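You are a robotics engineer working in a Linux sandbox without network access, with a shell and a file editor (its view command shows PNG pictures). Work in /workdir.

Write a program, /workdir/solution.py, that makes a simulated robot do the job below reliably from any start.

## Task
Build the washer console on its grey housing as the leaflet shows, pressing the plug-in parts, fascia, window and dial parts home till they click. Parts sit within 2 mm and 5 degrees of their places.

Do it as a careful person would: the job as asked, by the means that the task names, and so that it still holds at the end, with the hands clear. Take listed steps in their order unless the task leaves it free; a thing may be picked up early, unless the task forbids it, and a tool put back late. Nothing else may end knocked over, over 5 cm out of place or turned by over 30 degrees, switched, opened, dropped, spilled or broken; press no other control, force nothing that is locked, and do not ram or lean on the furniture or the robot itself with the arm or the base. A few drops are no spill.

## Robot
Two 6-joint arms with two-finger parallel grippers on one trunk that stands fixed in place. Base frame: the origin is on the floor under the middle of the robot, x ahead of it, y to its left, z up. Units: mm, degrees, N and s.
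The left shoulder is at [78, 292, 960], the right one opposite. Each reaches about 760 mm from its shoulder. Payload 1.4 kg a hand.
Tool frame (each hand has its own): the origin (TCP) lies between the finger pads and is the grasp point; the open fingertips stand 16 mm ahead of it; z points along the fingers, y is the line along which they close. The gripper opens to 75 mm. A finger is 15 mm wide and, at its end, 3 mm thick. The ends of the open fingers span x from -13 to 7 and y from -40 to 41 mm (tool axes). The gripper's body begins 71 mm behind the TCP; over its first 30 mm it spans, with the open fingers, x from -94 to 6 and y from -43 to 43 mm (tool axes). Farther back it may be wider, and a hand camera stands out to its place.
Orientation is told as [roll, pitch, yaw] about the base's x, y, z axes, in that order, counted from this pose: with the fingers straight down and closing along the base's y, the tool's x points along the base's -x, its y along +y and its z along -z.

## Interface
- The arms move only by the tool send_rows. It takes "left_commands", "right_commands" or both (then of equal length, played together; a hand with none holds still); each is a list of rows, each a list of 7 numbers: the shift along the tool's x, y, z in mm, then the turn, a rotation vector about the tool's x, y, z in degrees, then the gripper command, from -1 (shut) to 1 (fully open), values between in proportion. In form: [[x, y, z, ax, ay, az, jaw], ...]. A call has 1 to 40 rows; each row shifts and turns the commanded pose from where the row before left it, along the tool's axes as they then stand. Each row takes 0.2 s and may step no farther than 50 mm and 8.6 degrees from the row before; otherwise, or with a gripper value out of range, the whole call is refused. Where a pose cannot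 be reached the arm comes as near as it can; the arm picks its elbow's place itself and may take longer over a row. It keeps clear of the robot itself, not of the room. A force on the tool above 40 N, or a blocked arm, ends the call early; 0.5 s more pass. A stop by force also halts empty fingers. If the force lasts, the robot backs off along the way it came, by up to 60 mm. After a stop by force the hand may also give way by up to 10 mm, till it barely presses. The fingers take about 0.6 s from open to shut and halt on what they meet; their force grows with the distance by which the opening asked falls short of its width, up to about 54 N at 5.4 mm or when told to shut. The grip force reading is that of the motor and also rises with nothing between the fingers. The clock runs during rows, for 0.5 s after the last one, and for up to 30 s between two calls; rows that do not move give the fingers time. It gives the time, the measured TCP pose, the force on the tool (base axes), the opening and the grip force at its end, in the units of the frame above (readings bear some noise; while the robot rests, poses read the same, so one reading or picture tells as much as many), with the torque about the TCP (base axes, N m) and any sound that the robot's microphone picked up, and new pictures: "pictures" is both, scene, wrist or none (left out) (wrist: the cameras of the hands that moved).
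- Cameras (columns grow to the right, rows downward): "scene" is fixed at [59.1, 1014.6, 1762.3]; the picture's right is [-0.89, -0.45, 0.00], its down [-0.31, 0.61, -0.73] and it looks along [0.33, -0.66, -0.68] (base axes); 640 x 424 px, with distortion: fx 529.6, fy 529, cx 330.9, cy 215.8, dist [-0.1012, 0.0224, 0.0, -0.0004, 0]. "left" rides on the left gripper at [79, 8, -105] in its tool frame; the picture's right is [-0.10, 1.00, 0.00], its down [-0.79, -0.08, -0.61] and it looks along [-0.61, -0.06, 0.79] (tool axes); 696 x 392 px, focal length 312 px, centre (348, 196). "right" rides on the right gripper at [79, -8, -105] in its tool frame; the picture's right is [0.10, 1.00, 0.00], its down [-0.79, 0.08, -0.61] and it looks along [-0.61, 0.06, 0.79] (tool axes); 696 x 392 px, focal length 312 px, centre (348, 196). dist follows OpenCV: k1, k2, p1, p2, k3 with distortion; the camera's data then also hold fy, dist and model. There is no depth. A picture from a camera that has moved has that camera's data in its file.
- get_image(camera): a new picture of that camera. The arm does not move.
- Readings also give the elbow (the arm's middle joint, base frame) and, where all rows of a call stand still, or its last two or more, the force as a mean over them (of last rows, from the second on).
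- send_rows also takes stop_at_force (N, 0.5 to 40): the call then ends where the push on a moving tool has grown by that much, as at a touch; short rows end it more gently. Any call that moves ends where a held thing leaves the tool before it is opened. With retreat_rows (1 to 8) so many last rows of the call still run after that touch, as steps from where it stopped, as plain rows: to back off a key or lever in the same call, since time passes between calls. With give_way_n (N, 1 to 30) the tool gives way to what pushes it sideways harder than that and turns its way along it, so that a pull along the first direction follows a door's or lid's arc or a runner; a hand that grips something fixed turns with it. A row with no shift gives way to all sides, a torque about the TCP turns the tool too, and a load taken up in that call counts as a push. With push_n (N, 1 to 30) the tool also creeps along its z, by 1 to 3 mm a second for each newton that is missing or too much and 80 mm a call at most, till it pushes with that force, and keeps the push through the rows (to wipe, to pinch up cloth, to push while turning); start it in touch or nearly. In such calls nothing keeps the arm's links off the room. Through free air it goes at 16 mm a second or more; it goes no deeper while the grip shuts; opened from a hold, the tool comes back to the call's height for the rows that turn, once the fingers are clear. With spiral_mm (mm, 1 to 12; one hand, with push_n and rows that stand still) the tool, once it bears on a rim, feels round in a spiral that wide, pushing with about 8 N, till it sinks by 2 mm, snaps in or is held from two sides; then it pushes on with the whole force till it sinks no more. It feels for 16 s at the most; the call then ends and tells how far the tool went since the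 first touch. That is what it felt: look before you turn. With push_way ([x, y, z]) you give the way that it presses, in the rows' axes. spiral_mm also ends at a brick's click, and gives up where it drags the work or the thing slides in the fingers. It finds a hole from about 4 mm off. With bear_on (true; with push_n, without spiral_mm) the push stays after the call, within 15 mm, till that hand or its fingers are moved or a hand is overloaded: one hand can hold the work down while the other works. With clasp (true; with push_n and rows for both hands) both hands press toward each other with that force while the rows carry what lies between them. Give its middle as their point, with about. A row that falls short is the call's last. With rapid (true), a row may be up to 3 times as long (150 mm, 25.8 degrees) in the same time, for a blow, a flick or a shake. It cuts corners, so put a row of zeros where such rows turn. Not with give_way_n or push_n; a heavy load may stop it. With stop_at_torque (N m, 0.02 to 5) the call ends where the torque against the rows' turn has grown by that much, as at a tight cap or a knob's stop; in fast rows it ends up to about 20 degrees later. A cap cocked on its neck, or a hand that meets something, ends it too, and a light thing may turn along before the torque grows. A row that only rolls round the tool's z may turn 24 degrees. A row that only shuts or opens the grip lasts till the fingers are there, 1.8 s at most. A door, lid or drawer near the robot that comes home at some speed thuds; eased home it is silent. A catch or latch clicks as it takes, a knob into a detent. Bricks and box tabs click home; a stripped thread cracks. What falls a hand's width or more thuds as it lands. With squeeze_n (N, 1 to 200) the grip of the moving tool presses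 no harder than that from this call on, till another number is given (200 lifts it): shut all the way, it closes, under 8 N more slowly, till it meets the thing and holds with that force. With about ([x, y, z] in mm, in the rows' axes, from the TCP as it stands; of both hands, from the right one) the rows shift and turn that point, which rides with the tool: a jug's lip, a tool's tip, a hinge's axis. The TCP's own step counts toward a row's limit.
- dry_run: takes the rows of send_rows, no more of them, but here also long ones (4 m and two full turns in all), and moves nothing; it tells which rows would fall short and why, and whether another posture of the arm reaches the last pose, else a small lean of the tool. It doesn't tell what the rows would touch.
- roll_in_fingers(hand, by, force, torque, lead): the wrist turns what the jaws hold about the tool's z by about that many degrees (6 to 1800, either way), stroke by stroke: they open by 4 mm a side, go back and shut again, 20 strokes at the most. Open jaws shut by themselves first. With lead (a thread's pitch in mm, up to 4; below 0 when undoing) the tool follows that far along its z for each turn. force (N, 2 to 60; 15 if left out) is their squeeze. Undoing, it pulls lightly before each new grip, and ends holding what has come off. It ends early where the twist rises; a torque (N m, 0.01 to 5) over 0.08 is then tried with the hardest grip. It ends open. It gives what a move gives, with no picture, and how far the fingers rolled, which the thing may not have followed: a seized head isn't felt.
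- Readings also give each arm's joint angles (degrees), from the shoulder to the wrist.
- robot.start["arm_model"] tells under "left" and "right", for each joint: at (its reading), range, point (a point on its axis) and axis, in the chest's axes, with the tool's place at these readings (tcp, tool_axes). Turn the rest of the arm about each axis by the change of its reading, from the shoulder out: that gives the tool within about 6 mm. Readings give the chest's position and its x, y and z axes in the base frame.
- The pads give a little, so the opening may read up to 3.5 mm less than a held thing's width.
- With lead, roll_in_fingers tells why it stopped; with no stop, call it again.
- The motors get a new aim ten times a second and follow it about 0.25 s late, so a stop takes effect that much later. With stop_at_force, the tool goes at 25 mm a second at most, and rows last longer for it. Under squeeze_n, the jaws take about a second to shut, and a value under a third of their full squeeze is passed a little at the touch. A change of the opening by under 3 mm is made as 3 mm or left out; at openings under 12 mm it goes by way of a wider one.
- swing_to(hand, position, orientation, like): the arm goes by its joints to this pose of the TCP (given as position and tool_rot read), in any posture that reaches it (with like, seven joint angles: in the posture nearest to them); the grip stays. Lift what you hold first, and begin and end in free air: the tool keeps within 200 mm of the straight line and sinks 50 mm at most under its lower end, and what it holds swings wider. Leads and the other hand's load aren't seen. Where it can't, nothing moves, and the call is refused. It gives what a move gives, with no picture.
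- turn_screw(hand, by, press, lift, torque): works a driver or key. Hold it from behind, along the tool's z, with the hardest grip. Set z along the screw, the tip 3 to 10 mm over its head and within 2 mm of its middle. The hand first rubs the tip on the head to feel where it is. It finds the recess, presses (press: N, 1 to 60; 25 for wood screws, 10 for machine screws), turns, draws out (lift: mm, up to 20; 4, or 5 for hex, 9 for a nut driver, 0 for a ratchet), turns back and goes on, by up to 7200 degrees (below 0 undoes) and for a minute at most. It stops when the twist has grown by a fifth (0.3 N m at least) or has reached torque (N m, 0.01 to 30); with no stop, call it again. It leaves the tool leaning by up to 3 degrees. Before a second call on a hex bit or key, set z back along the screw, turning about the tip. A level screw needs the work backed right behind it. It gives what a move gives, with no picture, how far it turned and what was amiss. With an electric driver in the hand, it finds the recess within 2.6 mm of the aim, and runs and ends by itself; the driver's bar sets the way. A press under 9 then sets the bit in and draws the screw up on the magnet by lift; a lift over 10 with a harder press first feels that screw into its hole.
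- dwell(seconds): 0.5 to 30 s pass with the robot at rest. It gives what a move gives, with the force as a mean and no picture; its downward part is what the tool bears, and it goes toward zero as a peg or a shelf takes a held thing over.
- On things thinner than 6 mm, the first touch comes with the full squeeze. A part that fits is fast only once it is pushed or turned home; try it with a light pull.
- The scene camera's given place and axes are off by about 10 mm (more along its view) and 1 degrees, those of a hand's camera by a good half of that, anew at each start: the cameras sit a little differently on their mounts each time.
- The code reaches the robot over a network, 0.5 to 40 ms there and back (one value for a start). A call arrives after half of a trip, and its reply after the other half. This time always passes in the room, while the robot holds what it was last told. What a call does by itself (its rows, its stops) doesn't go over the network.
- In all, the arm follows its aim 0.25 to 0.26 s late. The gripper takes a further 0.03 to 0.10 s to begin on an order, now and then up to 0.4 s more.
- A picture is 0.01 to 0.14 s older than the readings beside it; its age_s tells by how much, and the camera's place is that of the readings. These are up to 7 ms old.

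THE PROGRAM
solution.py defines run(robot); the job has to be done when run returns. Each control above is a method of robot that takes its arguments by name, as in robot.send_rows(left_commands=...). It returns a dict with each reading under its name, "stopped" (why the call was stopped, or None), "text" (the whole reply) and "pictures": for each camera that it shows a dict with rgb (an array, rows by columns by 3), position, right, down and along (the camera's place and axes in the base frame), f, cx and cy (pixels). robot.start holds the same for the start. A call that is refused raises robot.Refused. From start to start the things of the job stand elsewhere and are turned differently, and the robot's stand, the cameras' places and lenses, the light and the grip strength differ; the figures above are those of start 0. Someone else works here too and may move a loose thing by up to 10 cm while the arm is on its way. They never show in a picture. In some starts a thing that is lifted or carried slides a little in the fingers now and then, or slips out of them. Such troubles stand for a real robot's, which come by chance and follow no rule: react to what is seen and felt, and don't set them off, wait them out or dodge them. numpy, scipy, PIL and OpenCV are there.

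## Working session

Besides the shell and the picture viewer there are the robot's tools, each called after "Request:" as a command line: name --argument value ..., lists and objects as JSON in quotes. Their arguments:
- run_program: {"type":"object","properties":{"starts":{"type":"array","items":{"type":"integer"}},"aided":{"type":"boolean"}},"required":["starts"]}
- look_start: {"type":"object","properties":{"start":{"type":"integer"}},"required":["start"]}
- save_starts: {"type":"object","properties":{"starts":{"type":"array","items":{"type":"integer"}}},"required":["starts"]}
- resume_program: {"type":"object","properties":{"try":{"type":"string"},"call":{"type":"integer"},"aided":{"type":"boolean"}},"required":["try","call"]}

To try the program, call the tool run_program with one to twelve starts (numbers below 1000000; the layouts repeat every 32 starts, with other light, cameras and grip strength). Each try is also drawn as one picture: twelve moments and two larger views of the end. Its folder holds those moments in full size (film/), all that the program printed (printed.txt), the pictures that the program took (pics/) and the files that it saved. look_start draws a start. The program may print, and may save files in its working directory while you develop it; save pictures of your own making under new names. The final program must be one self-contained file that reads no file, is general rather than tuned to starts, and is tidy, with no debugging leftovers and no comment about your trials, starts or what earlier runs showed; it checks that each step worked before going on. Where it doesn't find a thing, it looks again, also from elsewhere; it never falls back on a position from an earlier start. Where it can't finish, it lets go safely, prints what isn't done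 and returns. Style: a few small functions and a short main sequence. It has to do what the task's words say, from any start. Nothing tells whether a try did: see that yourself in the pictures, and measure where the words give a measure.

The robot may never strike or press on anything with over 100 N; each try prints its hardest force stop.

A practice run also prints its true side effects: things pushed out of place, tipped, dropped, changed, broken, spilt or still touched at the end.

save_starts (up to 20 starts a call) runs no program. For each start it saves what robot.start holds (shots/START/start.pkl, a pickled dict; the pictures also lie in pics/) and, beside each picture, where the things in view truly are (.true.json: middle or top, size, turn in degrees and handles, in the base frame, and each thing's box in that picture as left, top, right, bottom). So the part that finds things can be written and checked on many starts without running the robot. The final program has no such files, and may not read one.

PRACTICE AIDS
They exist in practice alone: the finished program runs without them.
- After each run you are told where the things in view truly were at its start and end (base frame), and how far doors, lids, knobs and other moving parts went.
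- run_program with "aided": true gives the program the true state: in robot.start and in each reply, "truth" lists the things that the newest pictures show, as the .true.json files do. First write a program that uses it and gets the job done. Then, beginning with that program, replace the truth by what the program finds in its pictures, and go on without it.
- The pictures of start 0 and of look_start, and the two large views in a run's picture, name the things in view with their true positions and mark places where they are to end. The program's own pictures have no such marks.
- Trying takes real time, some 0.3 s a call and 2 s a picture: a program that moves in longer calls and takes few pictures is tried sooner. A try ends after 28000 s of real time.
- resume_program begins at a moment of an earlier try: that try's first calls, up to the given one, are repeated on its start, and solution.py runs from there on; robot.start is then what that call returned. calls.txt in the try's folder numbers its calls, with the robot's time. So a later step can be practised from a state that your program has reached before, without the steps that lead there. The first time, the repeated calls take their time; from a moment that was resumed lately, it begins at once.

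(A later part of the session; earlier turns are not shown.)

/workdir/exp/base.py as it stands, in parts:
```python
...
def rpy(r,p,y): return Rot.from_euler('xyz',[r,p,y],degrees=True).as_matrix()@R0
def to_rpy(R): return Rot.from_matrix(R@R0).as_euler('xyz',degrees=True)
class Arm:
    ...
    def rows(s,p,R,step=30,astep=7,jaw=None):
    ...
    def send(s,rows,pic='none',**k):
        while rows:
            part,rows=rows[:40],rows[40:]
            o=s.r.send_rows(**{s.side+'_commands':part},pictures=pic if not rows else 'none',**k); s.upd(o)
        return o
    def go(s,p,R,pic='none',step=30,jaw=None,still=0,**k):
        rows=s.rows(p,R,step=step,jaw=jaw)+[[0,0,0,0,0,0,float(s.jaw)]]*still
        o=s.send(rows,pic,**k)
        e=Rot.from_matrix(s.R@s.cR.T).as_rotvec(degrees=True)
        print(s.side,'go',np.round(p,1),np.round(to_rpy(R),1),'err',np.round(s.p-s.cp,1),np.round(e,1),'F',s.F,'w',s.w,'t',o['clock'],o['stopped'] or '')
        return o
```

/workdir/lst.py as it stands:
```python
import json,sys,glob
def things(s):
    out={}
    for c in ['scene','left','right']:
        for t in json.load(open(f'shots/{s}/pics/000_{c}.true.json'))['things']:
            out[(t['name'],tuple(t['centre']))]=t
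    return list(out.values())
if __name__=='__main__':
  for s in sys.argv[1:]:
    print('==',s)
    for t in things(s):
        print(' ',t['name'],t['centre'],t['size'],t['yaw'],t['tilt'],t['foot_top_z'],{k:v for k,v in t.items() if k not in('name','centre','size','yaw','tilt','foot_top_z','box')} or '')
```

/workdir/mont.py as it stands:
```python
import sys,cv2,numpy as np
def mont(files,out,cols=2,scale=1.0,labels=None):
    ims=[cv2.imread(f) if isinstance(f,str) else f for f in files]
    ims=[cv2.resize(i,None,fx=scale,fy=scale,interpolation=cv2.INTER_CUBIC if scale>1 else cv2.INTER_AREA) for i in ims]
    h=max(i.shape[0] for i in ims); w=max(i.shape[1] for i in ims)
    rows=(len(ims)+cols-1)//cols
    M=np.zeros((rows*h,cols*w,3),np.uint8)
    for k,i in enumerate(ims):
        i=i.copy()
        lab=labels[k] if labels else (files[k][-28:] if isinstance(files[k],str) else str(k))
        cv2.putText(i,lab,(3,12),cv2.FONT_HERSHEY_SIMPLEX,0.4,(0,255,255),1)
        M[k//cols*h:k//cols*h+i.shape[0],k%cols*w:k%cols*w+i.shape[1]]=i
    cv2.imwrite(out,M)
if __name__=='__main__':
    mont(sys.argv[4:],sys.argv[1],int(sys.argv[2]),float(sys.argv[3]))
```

View /workdir/v/a.png

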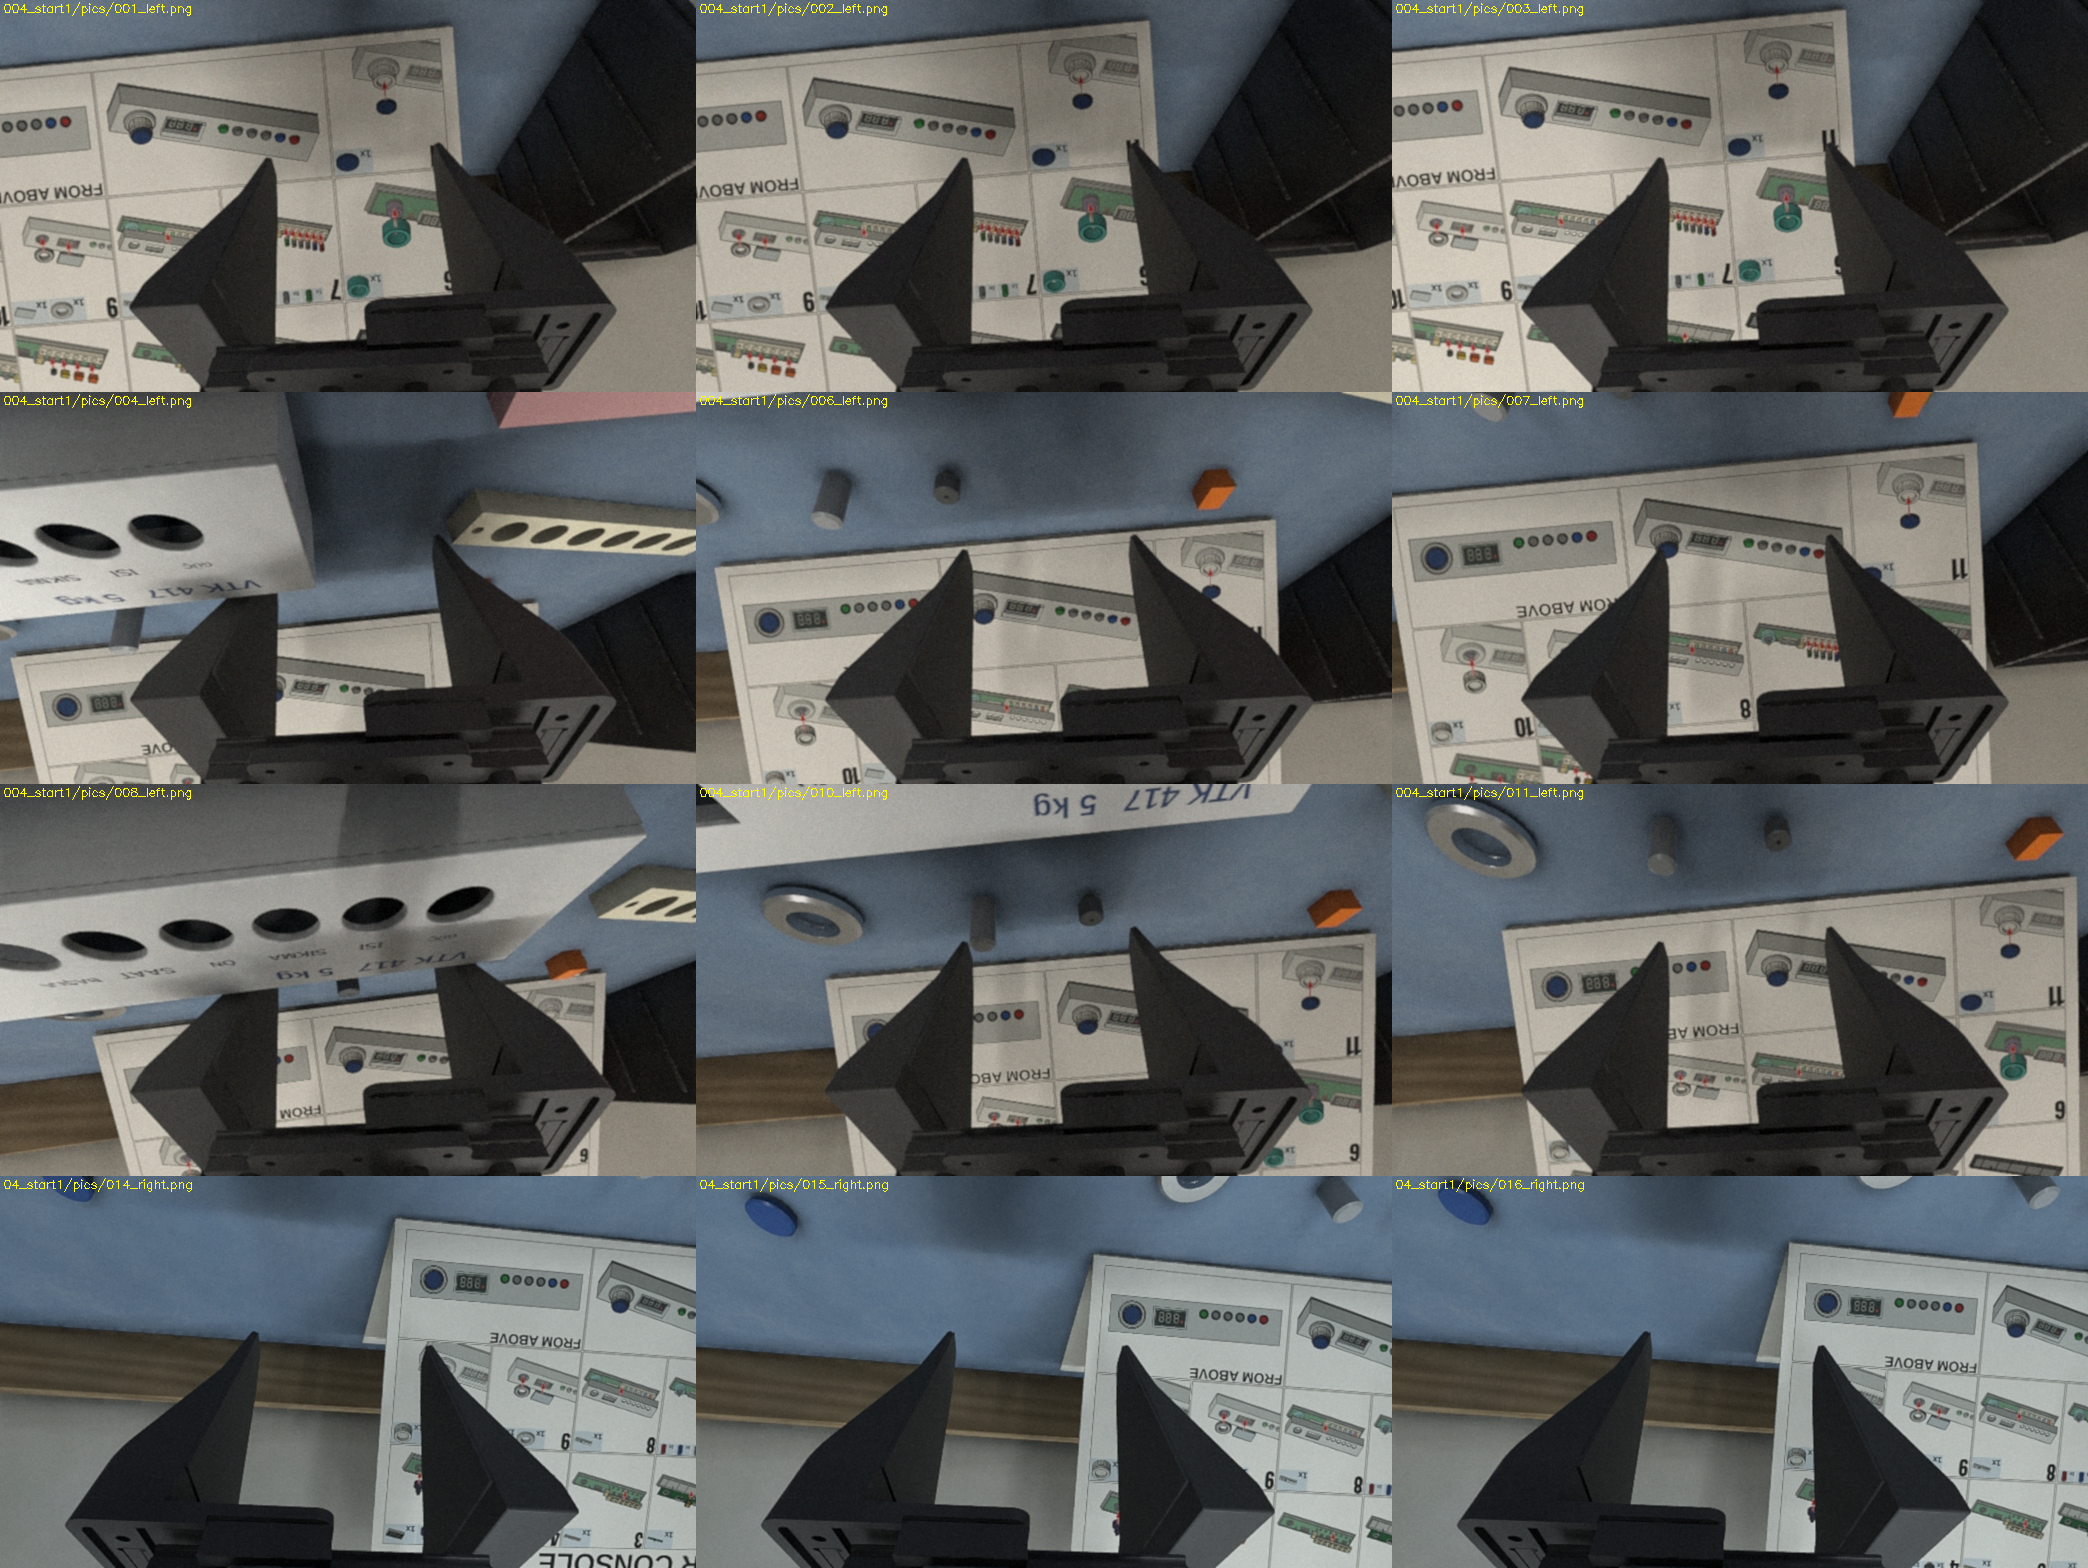

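```bash
cd /workdir; cat > k1.py <<'E'
import pickle,numpy as np
from scipy.spatial.transform import Rotation as Rot
np.set_printoptions(precision=2,suppress=True,linewidth=150)
def rot(a,d): return Rot.from_rotvec(np.array(a)*np.radians(d)).as_matrix()
for s in (0,1,2,3,9):
  d=pickle.load(open(f'shots/{s}/start.pkl','rb'))
  for side in ('left','right'):
    m=d['arm_model'][side]
    tgt=np.array([0,0,0,90,90,90,0.])
    R=np.eye(3);t=np.zeros(3);P=[];A=[]
    for i in range(7):
        p=R@m['point'][i]+t;a=R@m['axis'][i]
        P.append(p);A.append(a)
        if i==2: continue
        r=rot(a/np.linalg.norm(a),tgt[i]-m['at'][i]); R=r@R; t=r@(t-p)+p
    if s<2: print(np.hstack([P,A]))
    print(s,side,R@m['tcp']+t,(R@np.array(m['tool_axes']).T).round(3).ravel(),d['chest position'], np.array(m['tcp'])+d['chest position']-d[side+'_position'])
    c=d['pictures'][side]; Rt=Rot.from_euler('xyz',d[side+'_tool_rot'],degrees=True).as_matrix()@np.diag([-1,1,-1.])
    print('   cam',Rt.T@(c['position']-d[side+'_position']),(Rt.T@c['right']).round(4).tolist(),(Rt.T@c['down']).round(4).tolist(),(Rt.T@c['along']).round(4).tolist())
E
python3 k1.py
```

```text
[[ 60.   300.   -40.9    0.     0.    -1.  ]
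 [ 80.   299.99   0.     0.     1.     0.  ]
 [ 80.   299.99  -0.     0.     0.     0.  ]
 [ 80.01 299.99 263.95   0.     1.    -0.  ]
 [325.   299.94 324.02   0.     1.    -0.  ]
 [364.49 299.99 249.96   1.    -0.     0.  ]
 [325.05 299.98 214.72  -0.     0.     1.  ]]
0 left [281.03 299.95  83.69] [-1.  0.  0.  0.  1. -0. -0. -0. -1.] [-0.1, 0.1, 960.0] [-0.1  0.2  0. ]
   cam [  79.68    8.29 -105.55] [-0.0979, 0.9952, 0.0008] [-0.7857, -0.0768, -0.6139] [-0.6109, -0.0607, 0.7894]
[[  60.   -300.    -40.9     0.      0.      1.  ]
 [  80.04 -299.98    0.     -0.      1.      0.  ]
 [  80.04 -299.98    0.      0.      0.      0.  ]
 [  79.99 -299.96  263.93   -0.      1.      0.  ]
 [ 325.03 -299.95  323.92   -0.      1.      0.  ]
 [ 364.52 -299.96  249.95   -1.     -0.      0.  ]
 [ 325.01 -300.04  214.61   -0.     -0.     -1.  ]]
0 right [ 280.97 -300.07   83.61] [-1. -0. -0. -0.  1. -0.  0. -0. -1.] [-0.1, 0.1, 960.0] [ 0.2  0.2 -0.1]
   cam [  77.59   -8.   -105.  ] [0.0982, 0.9951, 0.0003] [-0.786, 0.0779, -0.6133] [-0.6104, 0.0601, 0.7898]
[[ 60.   300.   -40.9    0.     0.    -1.  ]
 [ 80.04 300.     0.     0.     1.     0.  ]
 [ 80.04 300.    -0.     0.     0.     0.  ]
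 [ 80.02 299.97 264.02   0.     1.    -0.  ]
 [325.   299.94 323.96   0.     1.     0.  ]
 [364.55 300.01 249.98   1.    -0.     0.  ]
 [325.02 299.93 214.66  -0.    -0.     1.  ]]
1 left [280.99 300.    83.74] [-1.  0.  0.  0.  1.  0. -0.  0. -1.] [0.0, 0.1, 959.9] [-0.2  0.3 -0.1]
   cam [  78.72    8.24 -105.68] [-0.0969, 0.9953, 0.0014] [-0.7887, -0.0759, -0.6101] [-0.6071, -0.0601, 0.7923]
[[  60.   -300.    -40.9     0.      0.      1.  ]
 [  80.03 -299.96    0.     -0.      1.      0.  ]
 [  80.03 -299.96    0.      0.      0.      0.  ]
 [  79.97 -299.98  263.96   -0.      1.     -0.  ]
 [ 325.03 -299.98  323.99   -0.      1.     -0.  ]
 [ 364.53 -300.05  250.04   -1.     -0.     -0.  ]
 [ 324.96 -300.06  214.68    0.      0.     -1.  ]]
1 right [ 281.06 -299.97   83.68] [-1. -0.  0. -0.  1.  0. -0.  0. -1.] [0.0, 0.1, 959.9] [ 0.1  0.3 -0.1]
   cam [  79.62   -9.31 -105.22] [0.0982, 0.9952, 0.0016] [-0.7882, 0.0787, -0.6106] [-0.6076, 0.0586, 0.792]
2 left [280.98 300.03  83.64] [-1. -0. -0. -0.  1. -0.  0. -0. -1.] [-0.1, -0.0, 959.9] [-0.1  0.1 -0.1]
   cam [  78.71    7.73 -105.67] [-0.0961, 0.9954, 0.0024] [-0.7864, -0.0745, -0.6132] [-0.61, -0.0608, 0.79]
2 right [ 281.   -299.95   83.69] [-1. -0.  0. -0.  1.  0. -0.  0. -1.] [-0.1, -0.0, 959.9] [ 0.   0.3 -0.1]
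   cam [  79.93   -9.15 -105.34] [0.0985, 0.9951, 0.0026] [-0.7875, 0.0795, -0.6112] [-0.6084, 0.0581, 0.7914]
3 left [280.95 300.03  83.75] [-1. -0.  0. -0.  1.  0.  0.  0. -1.] [0.1, 0.0, 959.8] [ 0.1  0.1 -0.2]
   cam [  79.76    7.78 -105.73] [-0.0975, 0.9953, 0.001] [-0.7875, -0.0766, -0.6114] [-0.6084, -0.0604, 0.7914]
3 right [ 280.95 -299.98   83.7 ] [-1. -0. -0. -0.  1.  0.  0.  0. -1.] [0.1, 0.0, 959.8] [ 0.2  0.1 -0.1]
   cam [  78.4    -6.46 -105.24] [0.098, 0.9953, 0.0] [-0.7871, 0.0775, -0.6119] [-0.6089, 0.06, 0.791]
9 left [281.03 300.02  83.66] [-1.  0. -0.  0.  1. -0.  0. -0. -1.] [-0.0, -0.0, 960.0] [-0.1  0.4  0. ]
   cam [  79.78    8.34 -105.95] [-0.0972, 0.9953, 0.0013] [-0.7878, -0.0762, -0.6111] [-0.6081, -0.0604, 0.7916]
9 right [ 280.98 -300.02   83.71] [-1. -0. -0. -0.  1.  0.  0. -0. -1.] [-0.0, -0.0, 960.0] [0.  0.1 0. ]
   cam [  77.15   -7.77 -105.39] [0.0969, 0.9952, 0.0008] [-0.7879, 0.0771, -0.611] [-0.6081, 0.0585, 0.7917]
```

```bash
cd /workdir; cat > exp/kin.py <<'E'
import numpy as np
from scipy.spatial.transform import Rotation as Rot
def rx(a): c,s=np.cos(a),np.sin(a); return np.array([[1,0,0],[0,c,-s],[0,s,c]])
def ry(a): c,s=np.cos(a),np.sin(a); return np.array([[c,0,s],[0,1,0],[-s,0,c]])
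def rz(a): c,s=np.cos(a),np.sin(a); return np.array([[c,-s,0],[s,c,0],[0,0,1]])
QLO=np.array([-148,-88,2,-88,2,-118.]); QHI=np.array([173,118,175,88,178,118.])
FORE=np.hypot(245,60); FANG=np.arctan2(60,245)
def fk(sg,q):
    q=np.radians(q); Ra=rz(-sg*q[0]); p=np.array([60,300*sg,960.])+Ra@[20,0,0]
    R=Ra@ry(q[1]); p=p+R@[0,0,264]
    R=R@ry(q[2]-np.pi/2); p=p+R@[245,0,60]
    R=R@ry(q[3]-np.pi/2); p=p+R@[0,0,-74]
    R=R@rx(sg*(q[4]-np.pi/2))@rz(sg*q[5])@np.diag([-1.,1,-1])
    return p+R@[44,0,166.3],R
def ik(sg,p,R):
    P=p-R@[44,0,166.3]-[60,300*sg,960]
    az=np.arctan2(P[1],P[0]); M=rz(-az)@R@np.diag([-1.,1,-1])
    roll=np.arcsin(np.clip(-M[1,2],-1,1)); pitch=np.arctan2(M[0,2],M[2,2]); yaw=np.arctan2(M[1,0],M[1,1])
    r=np.hypot(P[0],P[1])-20+74*np.sin(pitch); h=P[2]+74*np.cos(pitch)
    d=np.hypot(r,h); c=(264**2+FORE**2-d*d)/(2*264*FORE)
    if abs(c)>1: return None
    inner=np.arccos(c); q1=np.arctan2(r,h)-np.arcsin(FORE*np.sin(inner)/d)
    q2=np.pi-inner+FANG
    q3=pitch-q1-q2+np.pi
    return np.degrees([-sg*az,q1,q2,q3,np.pi/2+sg*roll,sg*yaw])
def margin(q): return -99 if q is None else min((q-QLO).min(),(QHI-q).min())
E
cat > k2.py <<'E'
exec(open('exp/base.py').read()); exec(open('exp/kin.py').read())
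np.set_printoptions(precision=1,suppress=True,linewidth=150)
for s in (0,1):
  d=pickle.load(open(f'shots/{s}/start.pkl','rb'))
  for side,sg in (('left',1),('right',-1)):
    q=np.delete(d[side+'_joint angles'],2); p,R=fk(sg,q); print(q,p-d[side+'_position'],to_rpy(R)-d[side+'_tool_rot'],ik(sg,p,R))
q=[26.2, 76.0,17.9, 61.7, 102.0, 23.8]; p,R=fk(1,q); print(p,to_rpy(R),ik(1,p,R))
q=[23.4, 72.0, 14.5, 71.0, 98.9, 21.9]; p,R=fk(-1,q); print(p,to_rpy(R),ik(-1,p,R))
# radial reach vs. pitch
for z in (750,780,830,900):
  for yaw in (0,90):
    out=[]
    for lean in (-45,-30,-15,0,10,20,30,40,50,60,70):
        R=ry(-np.radians(lean))@rpy(0,0,yaw)
        ok=[r for r in range(60,800,5) if (lambda q:margin(q)>2 and q[2]>25)(ik(1,np.array([60+r,300,z]),R))]
        out.append(f"{lean}:{ok[0]}-{ok[-1]}" if ok else f"{lean}:-")
    print(z,yaw,*out)
from lst import things
for s in range(32):
    T=things(s); rr=[(int(min(np.hypot(t['centre'][0]-60,t['centre'][1]-y) for y in (300,-300))),t['name'][:7]) for t in T]
    print(s,rr[0],rr[1],sorted(rr)[-5:],sorted(rr)[0])
E
python3 k2.py
```

```text
[24.5  4.9 90.8 84.4 89.7 24.4] [-0.1  0.1 -0.2] [-0.  0. -0.] [24.5  4.9 90.8 84.4 89.7 24.4]
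[-28.   24.9  80.4  74.3  90.7 -28. ] [ 0.5  0.3 -0. ] [-0.  -0.   0.1] [-28.   24.9  80.4  74.3  90.7 -28. ]
[-22.6   6.  104.6  69.2  90.4 -22.5] [-0.3  0.3 -0.1] [0.  0.1 0.1] [-22.6   6.  104.6  69.2  90.4 -22.5]
[10.2 18.3 89.4 72.5 89.7 10.4] [0.1 0.1 0.2] [ 0.1 -0.   0. ] [10.2 18.3 89.4 72.5 89.7 10.4]
[594.6  56.1 831.5] [  0.4 -27.    0.1] [ 26.2  76.   17.9  61.7 102.   23.8]
[583.6 -83.8 878.3] [  0.6 -24.1  -0.4] [23.4 72.  14.5 71.  98.9 21.9]
750 0 -45:60-275 -30:60-350 -15:60-425 0:65-485 10:110-530 20:150-570 30:195-615 40:235-650 50:270-685 60:335-715 70:430-735
750 90 -45:60-295 -30:60-380 -15:60-465 0:100-530 10:145-570 20:190-610 30:230-650 40:260-685 50:65-710 60:80-730 70:95-740
780 0 -45:60-265 -30:60-345 -15:60-420 0:60-485 10:90-525 20:135-570 30:185-610 40:230-650 50:270-685 60:300-715 70:400-740
780 90 -45:60-280 -30:60-370 -15:60-460 0:85-525 10:130-570 20:175-610 30:225-650 40:265-685 50:65-715 60:80-735 70:95-745
830 0 -45:60-235 -30:60-320 -15:60-400 0:60-475 10:60-515 20:60-560 30:80-605 40:190-645 50:250-685 60:300-715 70:325-740
830 90 -45:60-240 -30:60-340 -15:60-435 0:60-515 10:60-560 20:60-605 30:60-645 40:60-680 50:65-715 60:80-740 70:95-755
900 0 -45:60-160 -30:60-250 -15:60-355 0:60-445 10:60-495 20:60-540 30:60-585 40:95-630 50:140-670 60:185-710 70:300-740
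900 90 -45:60-120 -30:60-255 -15:60-380 0:60-490 10:60-540 20:60-585 30:75-630 40:90-670 50:65-705 60:80-735 70:95-755
0 (506, 'console') (412, 'circuit') [(506, 'console'), (566, 'film ca'), (590, 'key fra'), (593, 'grey pu'), (609, 'console')] (263, 'relay')
1 (460, 'console') (393, 'circuit') [(481, 'key fra'), (516, 'console'), (554, 'relay'), (572, 'buzzer'), (597, 'grey pu')] (161, 'blue pu')
2 (439, 'console') (348, 'circuit') [(510, 'console'), (523, 'time di'), (557, 'red pus'), (575, 'grey pu'), (583, 'film ca')] (156, 'buzzer')
3 (458, 'console') (372, 'circuit') [(521, 'time di'), (529, 'light r'), (533, 'console'), (593, 'buzzer'), (679, 'key fra')] (185, 'blue pu')
4 (505, 'console') (434, 'circuit') [(580, 'relay'), (582, 'light r'), (622, 'key fra'), (626, 'grey pu'), (648, 'buzzer')] (313, 'time di')
5 (585, 'console') (514, 'circuit') [(585, 'console'), (645, 'key fra'), (674, 'console'), (743, 'film ca'), (743, 'light r')] (335, 'relay')
6 (428, 'console') (337, 'circuit') [(428, 'console'), (484, 'key fra'), (488, 'console'), (492, 'light r'), (630, 'relay')] (235, 'grey pu')
7 (491, 'console') (307, 'circuit') [(550, 'film ca'), (560, 'key fra'), (587, 'console'), (594, 'time di'), (654, 'relay')] (250, 'grey pu')
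8 (415, 'console') (357, 'circuit') [(362, 'time di'), (415, 'console'), (495, 'console'), (544, 'relay'), (555, 'key fra')] (169, 'grey pu')
9 (435, 'console') (306, 'circuit') [(480, 'selecto'), (497, 'console'), (543, 'relay'), (578, 'key fra'), (602, 'buzzer')] (170, 'time di')
10 (493, 'console') (380, 'circuit') [(495, 'film ca'), (558, 'relay'), (587, 'console'), (605, 'relay'), (626, 'buzzer')] (239, 'red pus')
11 (459, 'console') (387, 'circuit') [(535, 'console'), (536, 'buzzer'), (580, 'green p'), (614, 'light r'), (622, 'relay')] (197, 'key fra')
12 (455, 'console') (227, 'circuit') [(557, 'red pus'), (573, 'grey pu'), (596, 'buzzer'), (605, 'relay'), (627, 'key fra')] (227, 'circuit')
13 (431, 'console') (348, 'circuit') [(486, 'time di'), (500, 'console'), (535, 'relay'), (552, 'grey pu'), (571, 'light r')] (161, 'red pus')
14 (483, 'console') (416, 'circuit') [(524, 'key fra'), (565, 'console'), (593, 'film ca'), (648, 'relay'), (654, 'light r')] (236, 'green p')
15 (454, 'console') (356, 'circuit') [(462, 'relay'), (523, 'key fra'), (528, 'console'), (540, 'film ca'), (542, 'buzzer')] (189, 'grey pu')
16 (394, 'console') (328, 'circuit') [(486, 'relay'), (525, 'green p'), (529, 'buzzer'), (531, 'key fra'), (592, 'light r')] (169, 'grey pu')
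17 (478, 'console') (374, 'circuit') [(510, 'film ca'), (533, 'relay'), (540, 'light r'), (549, 'key fra'), (602, 'console')] (194, 'blue pu')
18 (418, 'console') (314, 'circuit') [(532, 'time di'), (579, 'green p'), (595, 'relay'), (614, 'relay'), (658, 'film ca')] (187, 'grey pu')
19 (474, 'console') (394, 'circuit') [(474, 'console'), (511, 'key fra'), (518, 'relay'), (548, 'buzzer'), (554, 'console')] (265, 'grey pu')
20 (420, 'console') (357, 'circuit') [(429, 'film ca'), (478, 'key fra'), (546, 'console'), (633, 'relay'), (662, 'buzzer')] (191, 'red pus')
21 (493, 'console') (363, 'circuit') [(469, 'time di'), (493, 'console'), (580, 'console'), (659, 'light r'), (667, 'key fra')] (250, 'blue pu')
22 (452, 'console') (381, 'circuit') [(515, 'console'), (548, 'relay'), (572, 'key fra'), (588, 'light r'), (600, 'time di')] (201, 'blue pu')
23 (412, 'console') (331, 'circuit') [(475, 'relay'), (477, 'light r'), (529, 'time di'), (533, 'console'), (560, 'green p')] (204, 'grey pu')
24 (500, 'console') (420, 'circuit') [(505, 'key fra'), (578, 'console'), (594, 'time di'), (599, 'light r'), (619, 'red pus')] (246, 'blue pu')
25 (526, 'console') (435, 'circuit') [(435, 'circuit'), (497, 'light r'), (526, 'console'), (591, 'console'), (639, 'key fra')] (250, 'blue pu')
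26 (454, 'console') (382, 'circuit') [(460, 'relay'), (511, 'key fra'), (541, 'console'), (596, 'film ca'), (665, 'buzzer')] (217, 'grey pu')
27 (437, 'console') (328, 'circuit') [(482, 'selecto'), (510, 'console'), (529, 'film ca'), (596, 'buzzer'), (634, 'relay')] (154, 'blue pu')
28 (424, 'console') (343, 'circuit') [(510, 'console'), (519, 'grey pu'), (526, 'light r'), (571, 'green p'), (605, 'key fra')] (167, 'time di')
29 (459, 'console') (388, 'circuit') [(459, 'console'), (500, 'film ca'), (515, 'light r'), (545, 'key fra'), (581, 'console')] (209, 'grey pu')
30 (458, 'console') (357, 'circuit') [(458, 'console'), (510, 'console'), (518, 'buzzer'), (542, 'blue pu'), (582, 'key fra')] (141, 'green p')
31 (444, 'console') (366, 'circuit') [(498, 'time di'), (544, 'console'), (559, 'key fra'), (564, 'light r'), (695, 'relay')] (224, 'grey pu')
```

```bash
cd /workdir; cat >> exp/base.py <<'E'
def lean(sg,p,a,yaw=0):
    az=np.arctan2(p[1]-300*sg,p[0]-60)
    return rz(az)@ry(-np.radians(a))@rpy(0,0,yaw)
def ok(sg,p,R):
    q=ik(sg,np.array(p,float),R); return margin(q)>2 and q[2]>22
E
cat > exp/e2.py <<'E'
def run(robot):
    L=Arm(robot,'left'); R=Arm(robot,'right')
    up=np.array([0.61,0,0.79])
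    for A,sg,ys in ((L,1,(210,110,30)),(R,-1,(-130,-50))):
      A.go([400,300*sg,980],rpy(0,0,0))
      for y in ys:
        for h,a in ((60,45),(170,65),(260,75)):
            tgt=np.array([690,y,740])+up*h
            for dist in range(200,400,10):
                az=np.arctan2(y-300*sg,700)
                Rt=rz(az*0.7)@rpy(0,-a,0)
                d=Rt@np.array([-0.36,0,0.93])
                camp=tgt-d*dist
                p=camp-Rt@np.array([79,0,-105])
                if ok(sg,p,Rt): break
            else: continue
            if camp[2]<830: print('low',camp); continue
            print(dist,camp)
            o=A.go(p,Rt,'wrist',still=2)
      print(o['text'])
      A.go([330,330*sg,980],rpy(0,0,0))
E
cat exp/kin.py exp/base.py exp/e2.py > solution.py
```

```text
(no output)
```

Request:
run_program --starts '[1]'

```text
start 1: the program ran to its end; ended at 39 s after 19 calls; force stops 0; side effects: none; picture: runs/005_start1/film.png
truly, at the start (base frame, mm): console housing middle [410.0, 0.0, 749.0], turned -90.0 degrees; circuit board middle [315.0, 0.0, 763.0], turned -90.0 degrees; key frame middle [540.0, 266.0, 746.0], turned -105.0 degrees; red push key middle [243.0, -179.0, 755.0], turned 113.0 degrees; blue push key middle [218.0, -269.0, 755.0], turned -95.0 degrees; grey push key middle [586.0, 17.0, 755.0], turned -54.0 degrees; grey push key middle [207.0, 159.0, 755.0], turned 65.0 degrees; grey push key middle [255.0, 19.0, 755.0], turned -30.0 degrees; green push key middle [359.0, -21.0, 755.0], turned 96.0 degrees; light ring middle [534.0, -303.0, 751.0], turned 24.0 degrees; console fascia middle [490.0, -14.0, 756.0], turned -89.0 degrees; relay middle [611.0, 236.0, 747.0], turned -3.0 degrees; relay middle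 [321.0, 203.0, 747.0], turned -22.0 degrees; film capacitor middle [207.0, 57.0, 745.0], turned 56.0 degrees; buzzer middle [588.0, 78.0, 748.0], turned -117.0 degrees; time display middle [502.0, 404.0, 746.0], turned -48.0 degrees
truly, at the end (base frame, mm): console housing middle [410.0, 0.0, 749.0], turned -90.0 degrees; circuit board middle [315.0, 0.0, 763.0], turned -90.0 degrees; key frame middle [540.0, 266.0, 746.0], turned -105.0 degrees; red push key middle [243.0, -179.0, 755.0], turned 113.0 degrees; blue push key middle [218.0, -269.0, 755.0], turned -95.0 degrees; grey push key middle [586.0, 17.0, 755.0], turned -54.0 degrees; grey push key middle [207.0, 159.0, 755.0], turned 65.0 degrees; grey push key middle [255.0, 19.0, 755.0], turned -30.0 degrees; green push key middle [359.0, -21.0, 755.0], turned 96.0 degrees; light ring middle [534.0, -303.0, 751.0], turned 24.0 degrees; console fascia middle [490.0, -14.0, 756.0], turned -89.0 degrees; relay middle [611.0, 236.0, 747.0], turned -3.0 degrees; relay middle [321.0, 203.0, 747.0], turned -22.0 degrees; film capacitor middle [207.0, 57.0, 745.0], turned 56.0 degrees; buzzer middle [588.0, 78.0, 748.0], turned -117.0 degrees; selector rotor middle [250.0, -122.0, 750.0], turned -40.0 degrees
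02, 0.07, 0.12]
right_wrist_torque: [0.0, 0.0, -0.02]
right_grip_width: 75.0
right_grip_force: 0.1
right_joint angles: [10.2, 18.3, 0.0, 89.4, 72.5, 89.7, 10.4]
right_elbow: [161.0, -281.9, 1211.1]
left joints allow a turn about the tool's z of: [120.0, -110.0]
chest position: [0.0, 0.1, 959.9]
chest axes: [[1.0, 0.0, 0.0], [0.0, 1.0, 0.0], [0.0, 0.0, 1.0]]
left go [330 330 980] [0. 0. 0.] err [ 0.3 -1.6  1.8] [0.1 0.  0.2] F [2.  0.8 0.1] w 75.0 t 22.4 
right go [ 400 -300  980] [0. 0. 0.] err [-0.4  2.4  1.2] [ 0.  -0.1  0.3] F [ 0.2  0.  -0.5] w 75.0 t 23.5 
200 [ 546.69755855 -160.28384983  868.01017306]
right go [ 675.  -138.7  849.6] [  0.  -45.    9.6] err [-0.8  0.3  1.4] [ 0.3 -0.1  0. ] F [-0.3 -0.4  0.7] w 75.0 t 26.8 
200 [ 597.45921453 -163.03416246  887.65283602]
right go [ 724.2 -141.7  914.9] [  0.  -65.    9.6] err [-1.5  1.4 -5.7] [0.  0.4 0.1] F [ 0.1 -0.7 -0.4] w 75.0 t 28.3 
200 [ 653.05402727 -162.91720126  923.9936829 ]
right go [ 773.2 -142.7  973.1] [  0.  -75.    9.6] err [-1.3  3.2  1.6] [-0.2  0.2 -0.1] F [-1.3  0.1  0.3] w 75.0 t 29.9 
200 [549.40042986 -93.38562369 868.01017306]
right go [675.8 -62.4 849.6] [ -0.  -45.   13.8] err [-0.4  1.1  2.7] [ 0.2 -0.2 -0.1] F [-1.7 -0.4 -0.3] w 75.0 t 32.0 
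200 [600.40755467 -97.3258106  887.65283602]
right go [725.3 -66.8 914.9] [ -0.  -65.   13.8] err [-2.4  1.9 -4.7] [0.  0.2 0. ] F [ 1.3  0.9 -0.2] w 75.0 t 33.5 
210 [646.36152491 -99.51616062 922.92336704]
right go [764.7 -70.5 972.1] [  0.  -75.   13.8] err [-0.8  0.8  4.5] [ 0.1 -0.3 -0.2] F [1.5 0.7 0.3] w 75.0 t 35.0 
clock: 35.0
left_position: [330.0, 328.2, 981.7]
left_tool_rot: [0.0, 0.1, 0.2]
left_contact_force: [-0.1, 0.0, 0.5]
left_mean force: [0.33, 0.21, 0.24]
left_wrist_torque: [0.0, 0.0, 0.03]
left_grip_width: 75.0
left_grip_force: 0.1
left_joint angles: [-5.1, 9.5, 0.0, 93.9, 76.7, 90.0, -4.9]
left_elbow: [123.0, 306.0, 1220.2]
right_position: [763.9, -69.7, 976.6]
right_tool_rot: [0.2, -75.3, 13.4]
right_contact_force: [1.5, 0.7, 0.3]
right_mean force: [-0.95, -0.67, 0.75]
right_wrist_torque: [-0.01, 0.02, 0.02]
right_grip_width: 75.0
right_grip_force: 0.1
right_joint angles: [19.3, 71.5, 0.0, 24.0, 9.3, 95.5, 1.5]
right_elbow: [315.1, -210.9, 1043.9]
right joints allow a turn about the tool's z of: [110.0, -120.0]
chest position: [0.0, 0.1, 959.9]
chest axes: [[1.0, 0.0, 0.0], [0.0, 1.0, 0.0], [0.0, 0.0, 1.0]]
right go [ 330 -330  980] [0. 0. 0.] err [1.7 2.7 0.7] [ 0.1 -0.3 -0.1] F [ 1.1 -0.3  0.3] w 75.0 t 39.0
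```

```bash
cd /workdir; ls runs
```

```text
002_start1
004_start1
005_start1
```

```bash
cd /workdir; cat > rot.py <<'E'
import sys,cv2,glob
from mont import mont
fs=sys.argv[4:]
mont([cv2.rotate(cv2.imread(f),cv2.ROTATE_180) for f in fs],sys.argv[1],int(sys.argv[2]),float(sys.argv[3]),[f[-24:] for f in fs])
E
ls runs/005_start1/pics/*.png | wc -l; python3 rot.py v/a.png 3 1 $(ls runs/005_start1/pics/*.png | grep -v 000_ )
```

```text
18
```

View /workdir/v/a.png

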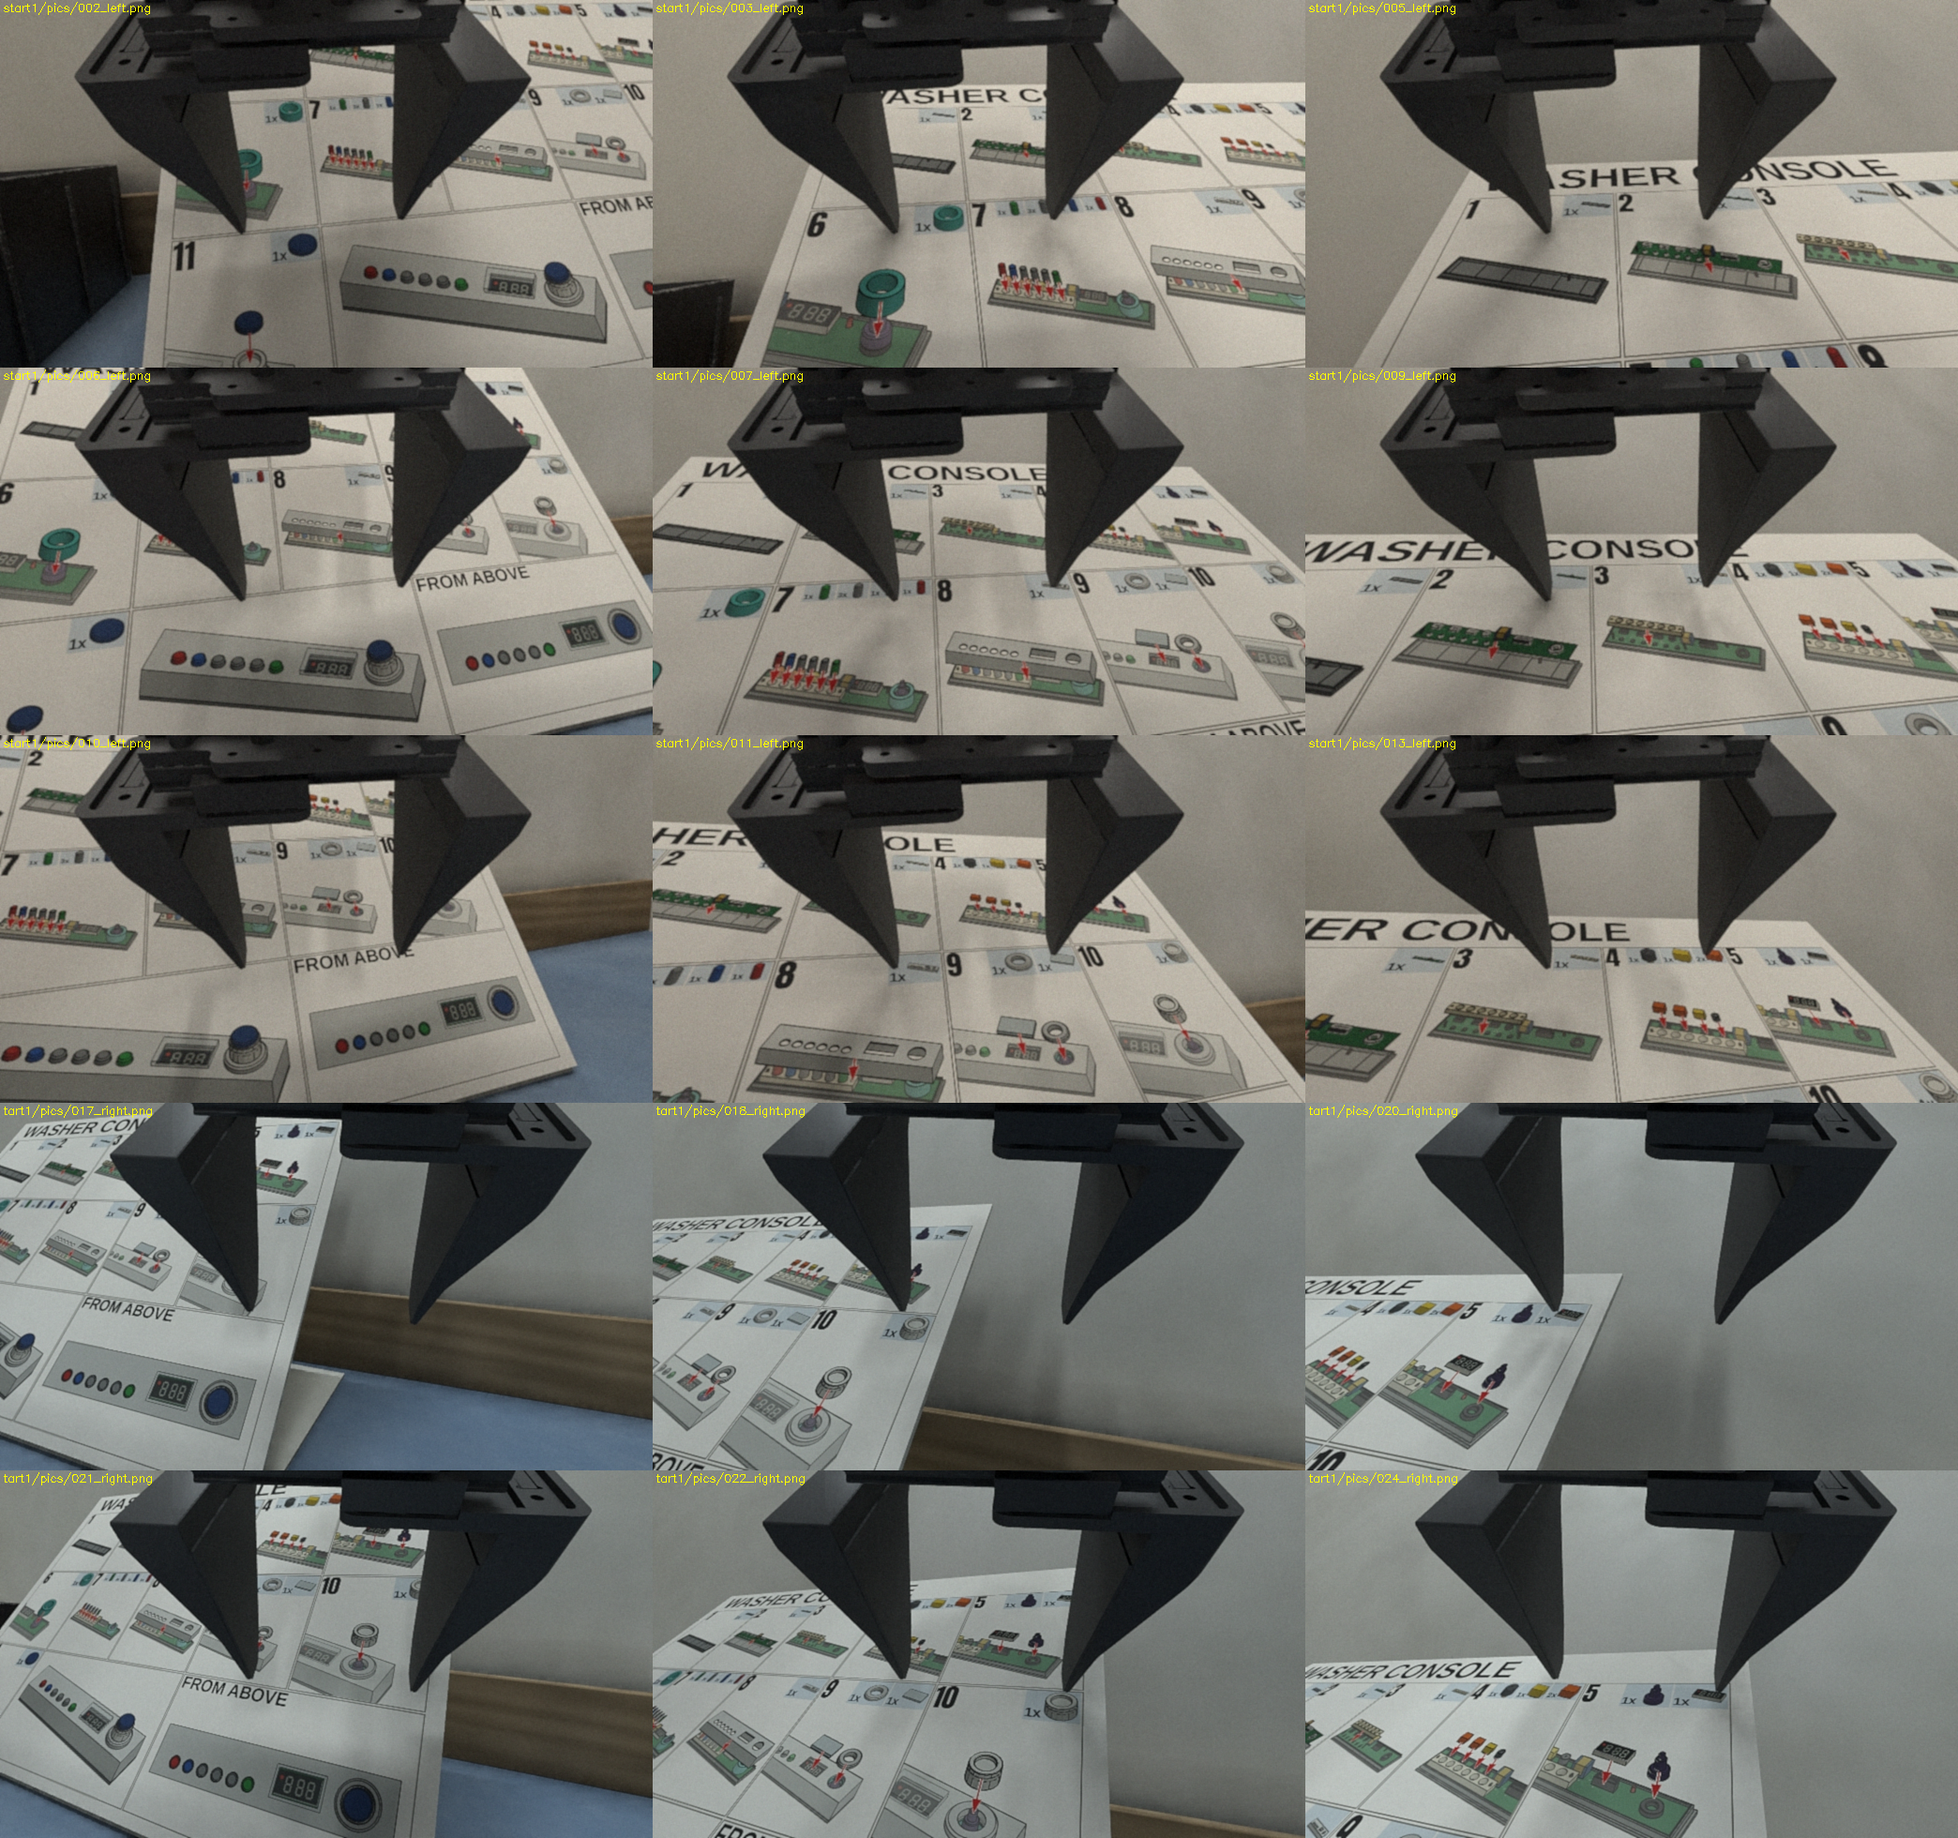

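```bash
cd /workdir; df -h . /tmp; python3 lst.py 8 | tail -3; cat >> exp/base.py <<'E'
LOG=[]
def snap(A,o,tag=''):
    c=dict(o['pictures'][A.side]); n=len(LOG); os.makedirs('my',exist_ok=True)
    cv2.imwrite(f'my/{n:03d}.png',c.pop('rgb')[:,:,::-1])
    LOG.append(dict(cam=c,side=A.side,tag=tag,o={k:v for k,v in o.items() if k!='pictures'},cp=A.cp.copy(),cR=A.cR.copy()))
    pickle.dump(LOG,open('log.pkl','wb'))
def look(A,sg,tgt,a,yaw,dist,tag,zmin=800,aim=(-0.45,0,0.89),roll=0):
    Rt=rz(np.radians(yaw))@rpy(roll,-a,0)
    d=Rt@np.array(aim)
    for dd in range(dist,dist+120,5):
        p=np.array(tgt)-d*dd-Rt@np.array([79,0,-105])
        low=min((p+Rt@np.array(v))[2] for v in [(0,45,16),(0,-45,16),(110,0,-105),(-94,45,-71),(-94,-45,-71)])
        if low>zmin and ok(sg,p,Rt): break
    else: print('skip',tag,a,yaw); return
    if np.linalg.norm(p-A.cp)>60:
        mid=A.cp+[0,0,max(0,860-A.cp[2])]
        if ok(sg,mid,A.cR): A.send(A.rows(mid,A.cR))
    o=A.go(p,Rt,'wrist',still=2); snap(A,o,tag)
    if 'out of reach' in o['text']: raise SystemExit('reach')
E
cat > exp/e3.py <<'E'
def run(robot):
    L=Arm(robot,'left'); R=Arm(robot,'right')
    R.go([300,-400,980],rpy(0,0,0))
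    for tag,t in (('board',(315,90,755)),('board',(315,0,755)),('board',(315,-90,755))):
        for a,yaw in ((0,0),(-20,0),(20,-20),(0,-90),(25,-70),(0,50)):
            look(L,1,t,a,yaw,140,tag,785)
    for tag,t in (('hous',(410,100,745)),('hous',(410,-50,745)),('fascia',(490,80,770)),('frame',(540,266,750)),('disp',(502,404,745)),('relay',(321,203,747)),('cap',(207,57,745)),('tray',(410,250,750))):
        for a,yaw in ((0,-30),(-20,-30),(20,-20),(0,-90),(0,70)):
            look(L,1,t,a,yaw,130,tag,785 if tag in('fascia','hous') else 770)
    L.go([300,400,980],rpy(0,0,0))
    for tag,t in (('board',(315,-100,755)),('rotor',(250,-122,750)),('hous',(410,-100,745)),('fascia',(490,-100,770)),('tray',(390,-260,750)),('ring',(534,-303,751)),('knob',(480,-400,750)),('bezel',(600,-70,750)),('bcap',(630,-360,745))):
        for a,yaw in ((0,20),(-20,20),(25,20),(0,100),(0,-70)):
            look(R,-1,t,a,yaw,130,tag,785)
E
cat exp/kin.py exp/base.py exp/e3.py > solution.py
```

```text
Filesystem      Size  Used Avail Use% Mounted on
/dev/vda        252G  1.5G   80G   2% /
/dev/vda        252G  1.5G   80G   2% /
  film capacitor [207.0, -35.0, 745.0] [18.0, 11.0, 20.0] 134.0 90 [740.0, 751.0] 
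  time display [385.0, 460.0, 746.0] [50.0, 24.0, 16.0] -71.0 22 [734.0, 757.0] 
  selector rotor [214.0, 88.0, 750.0] [25.0, 25.0, 44.0] -156.0 108 [732.0, 769.0] 
```

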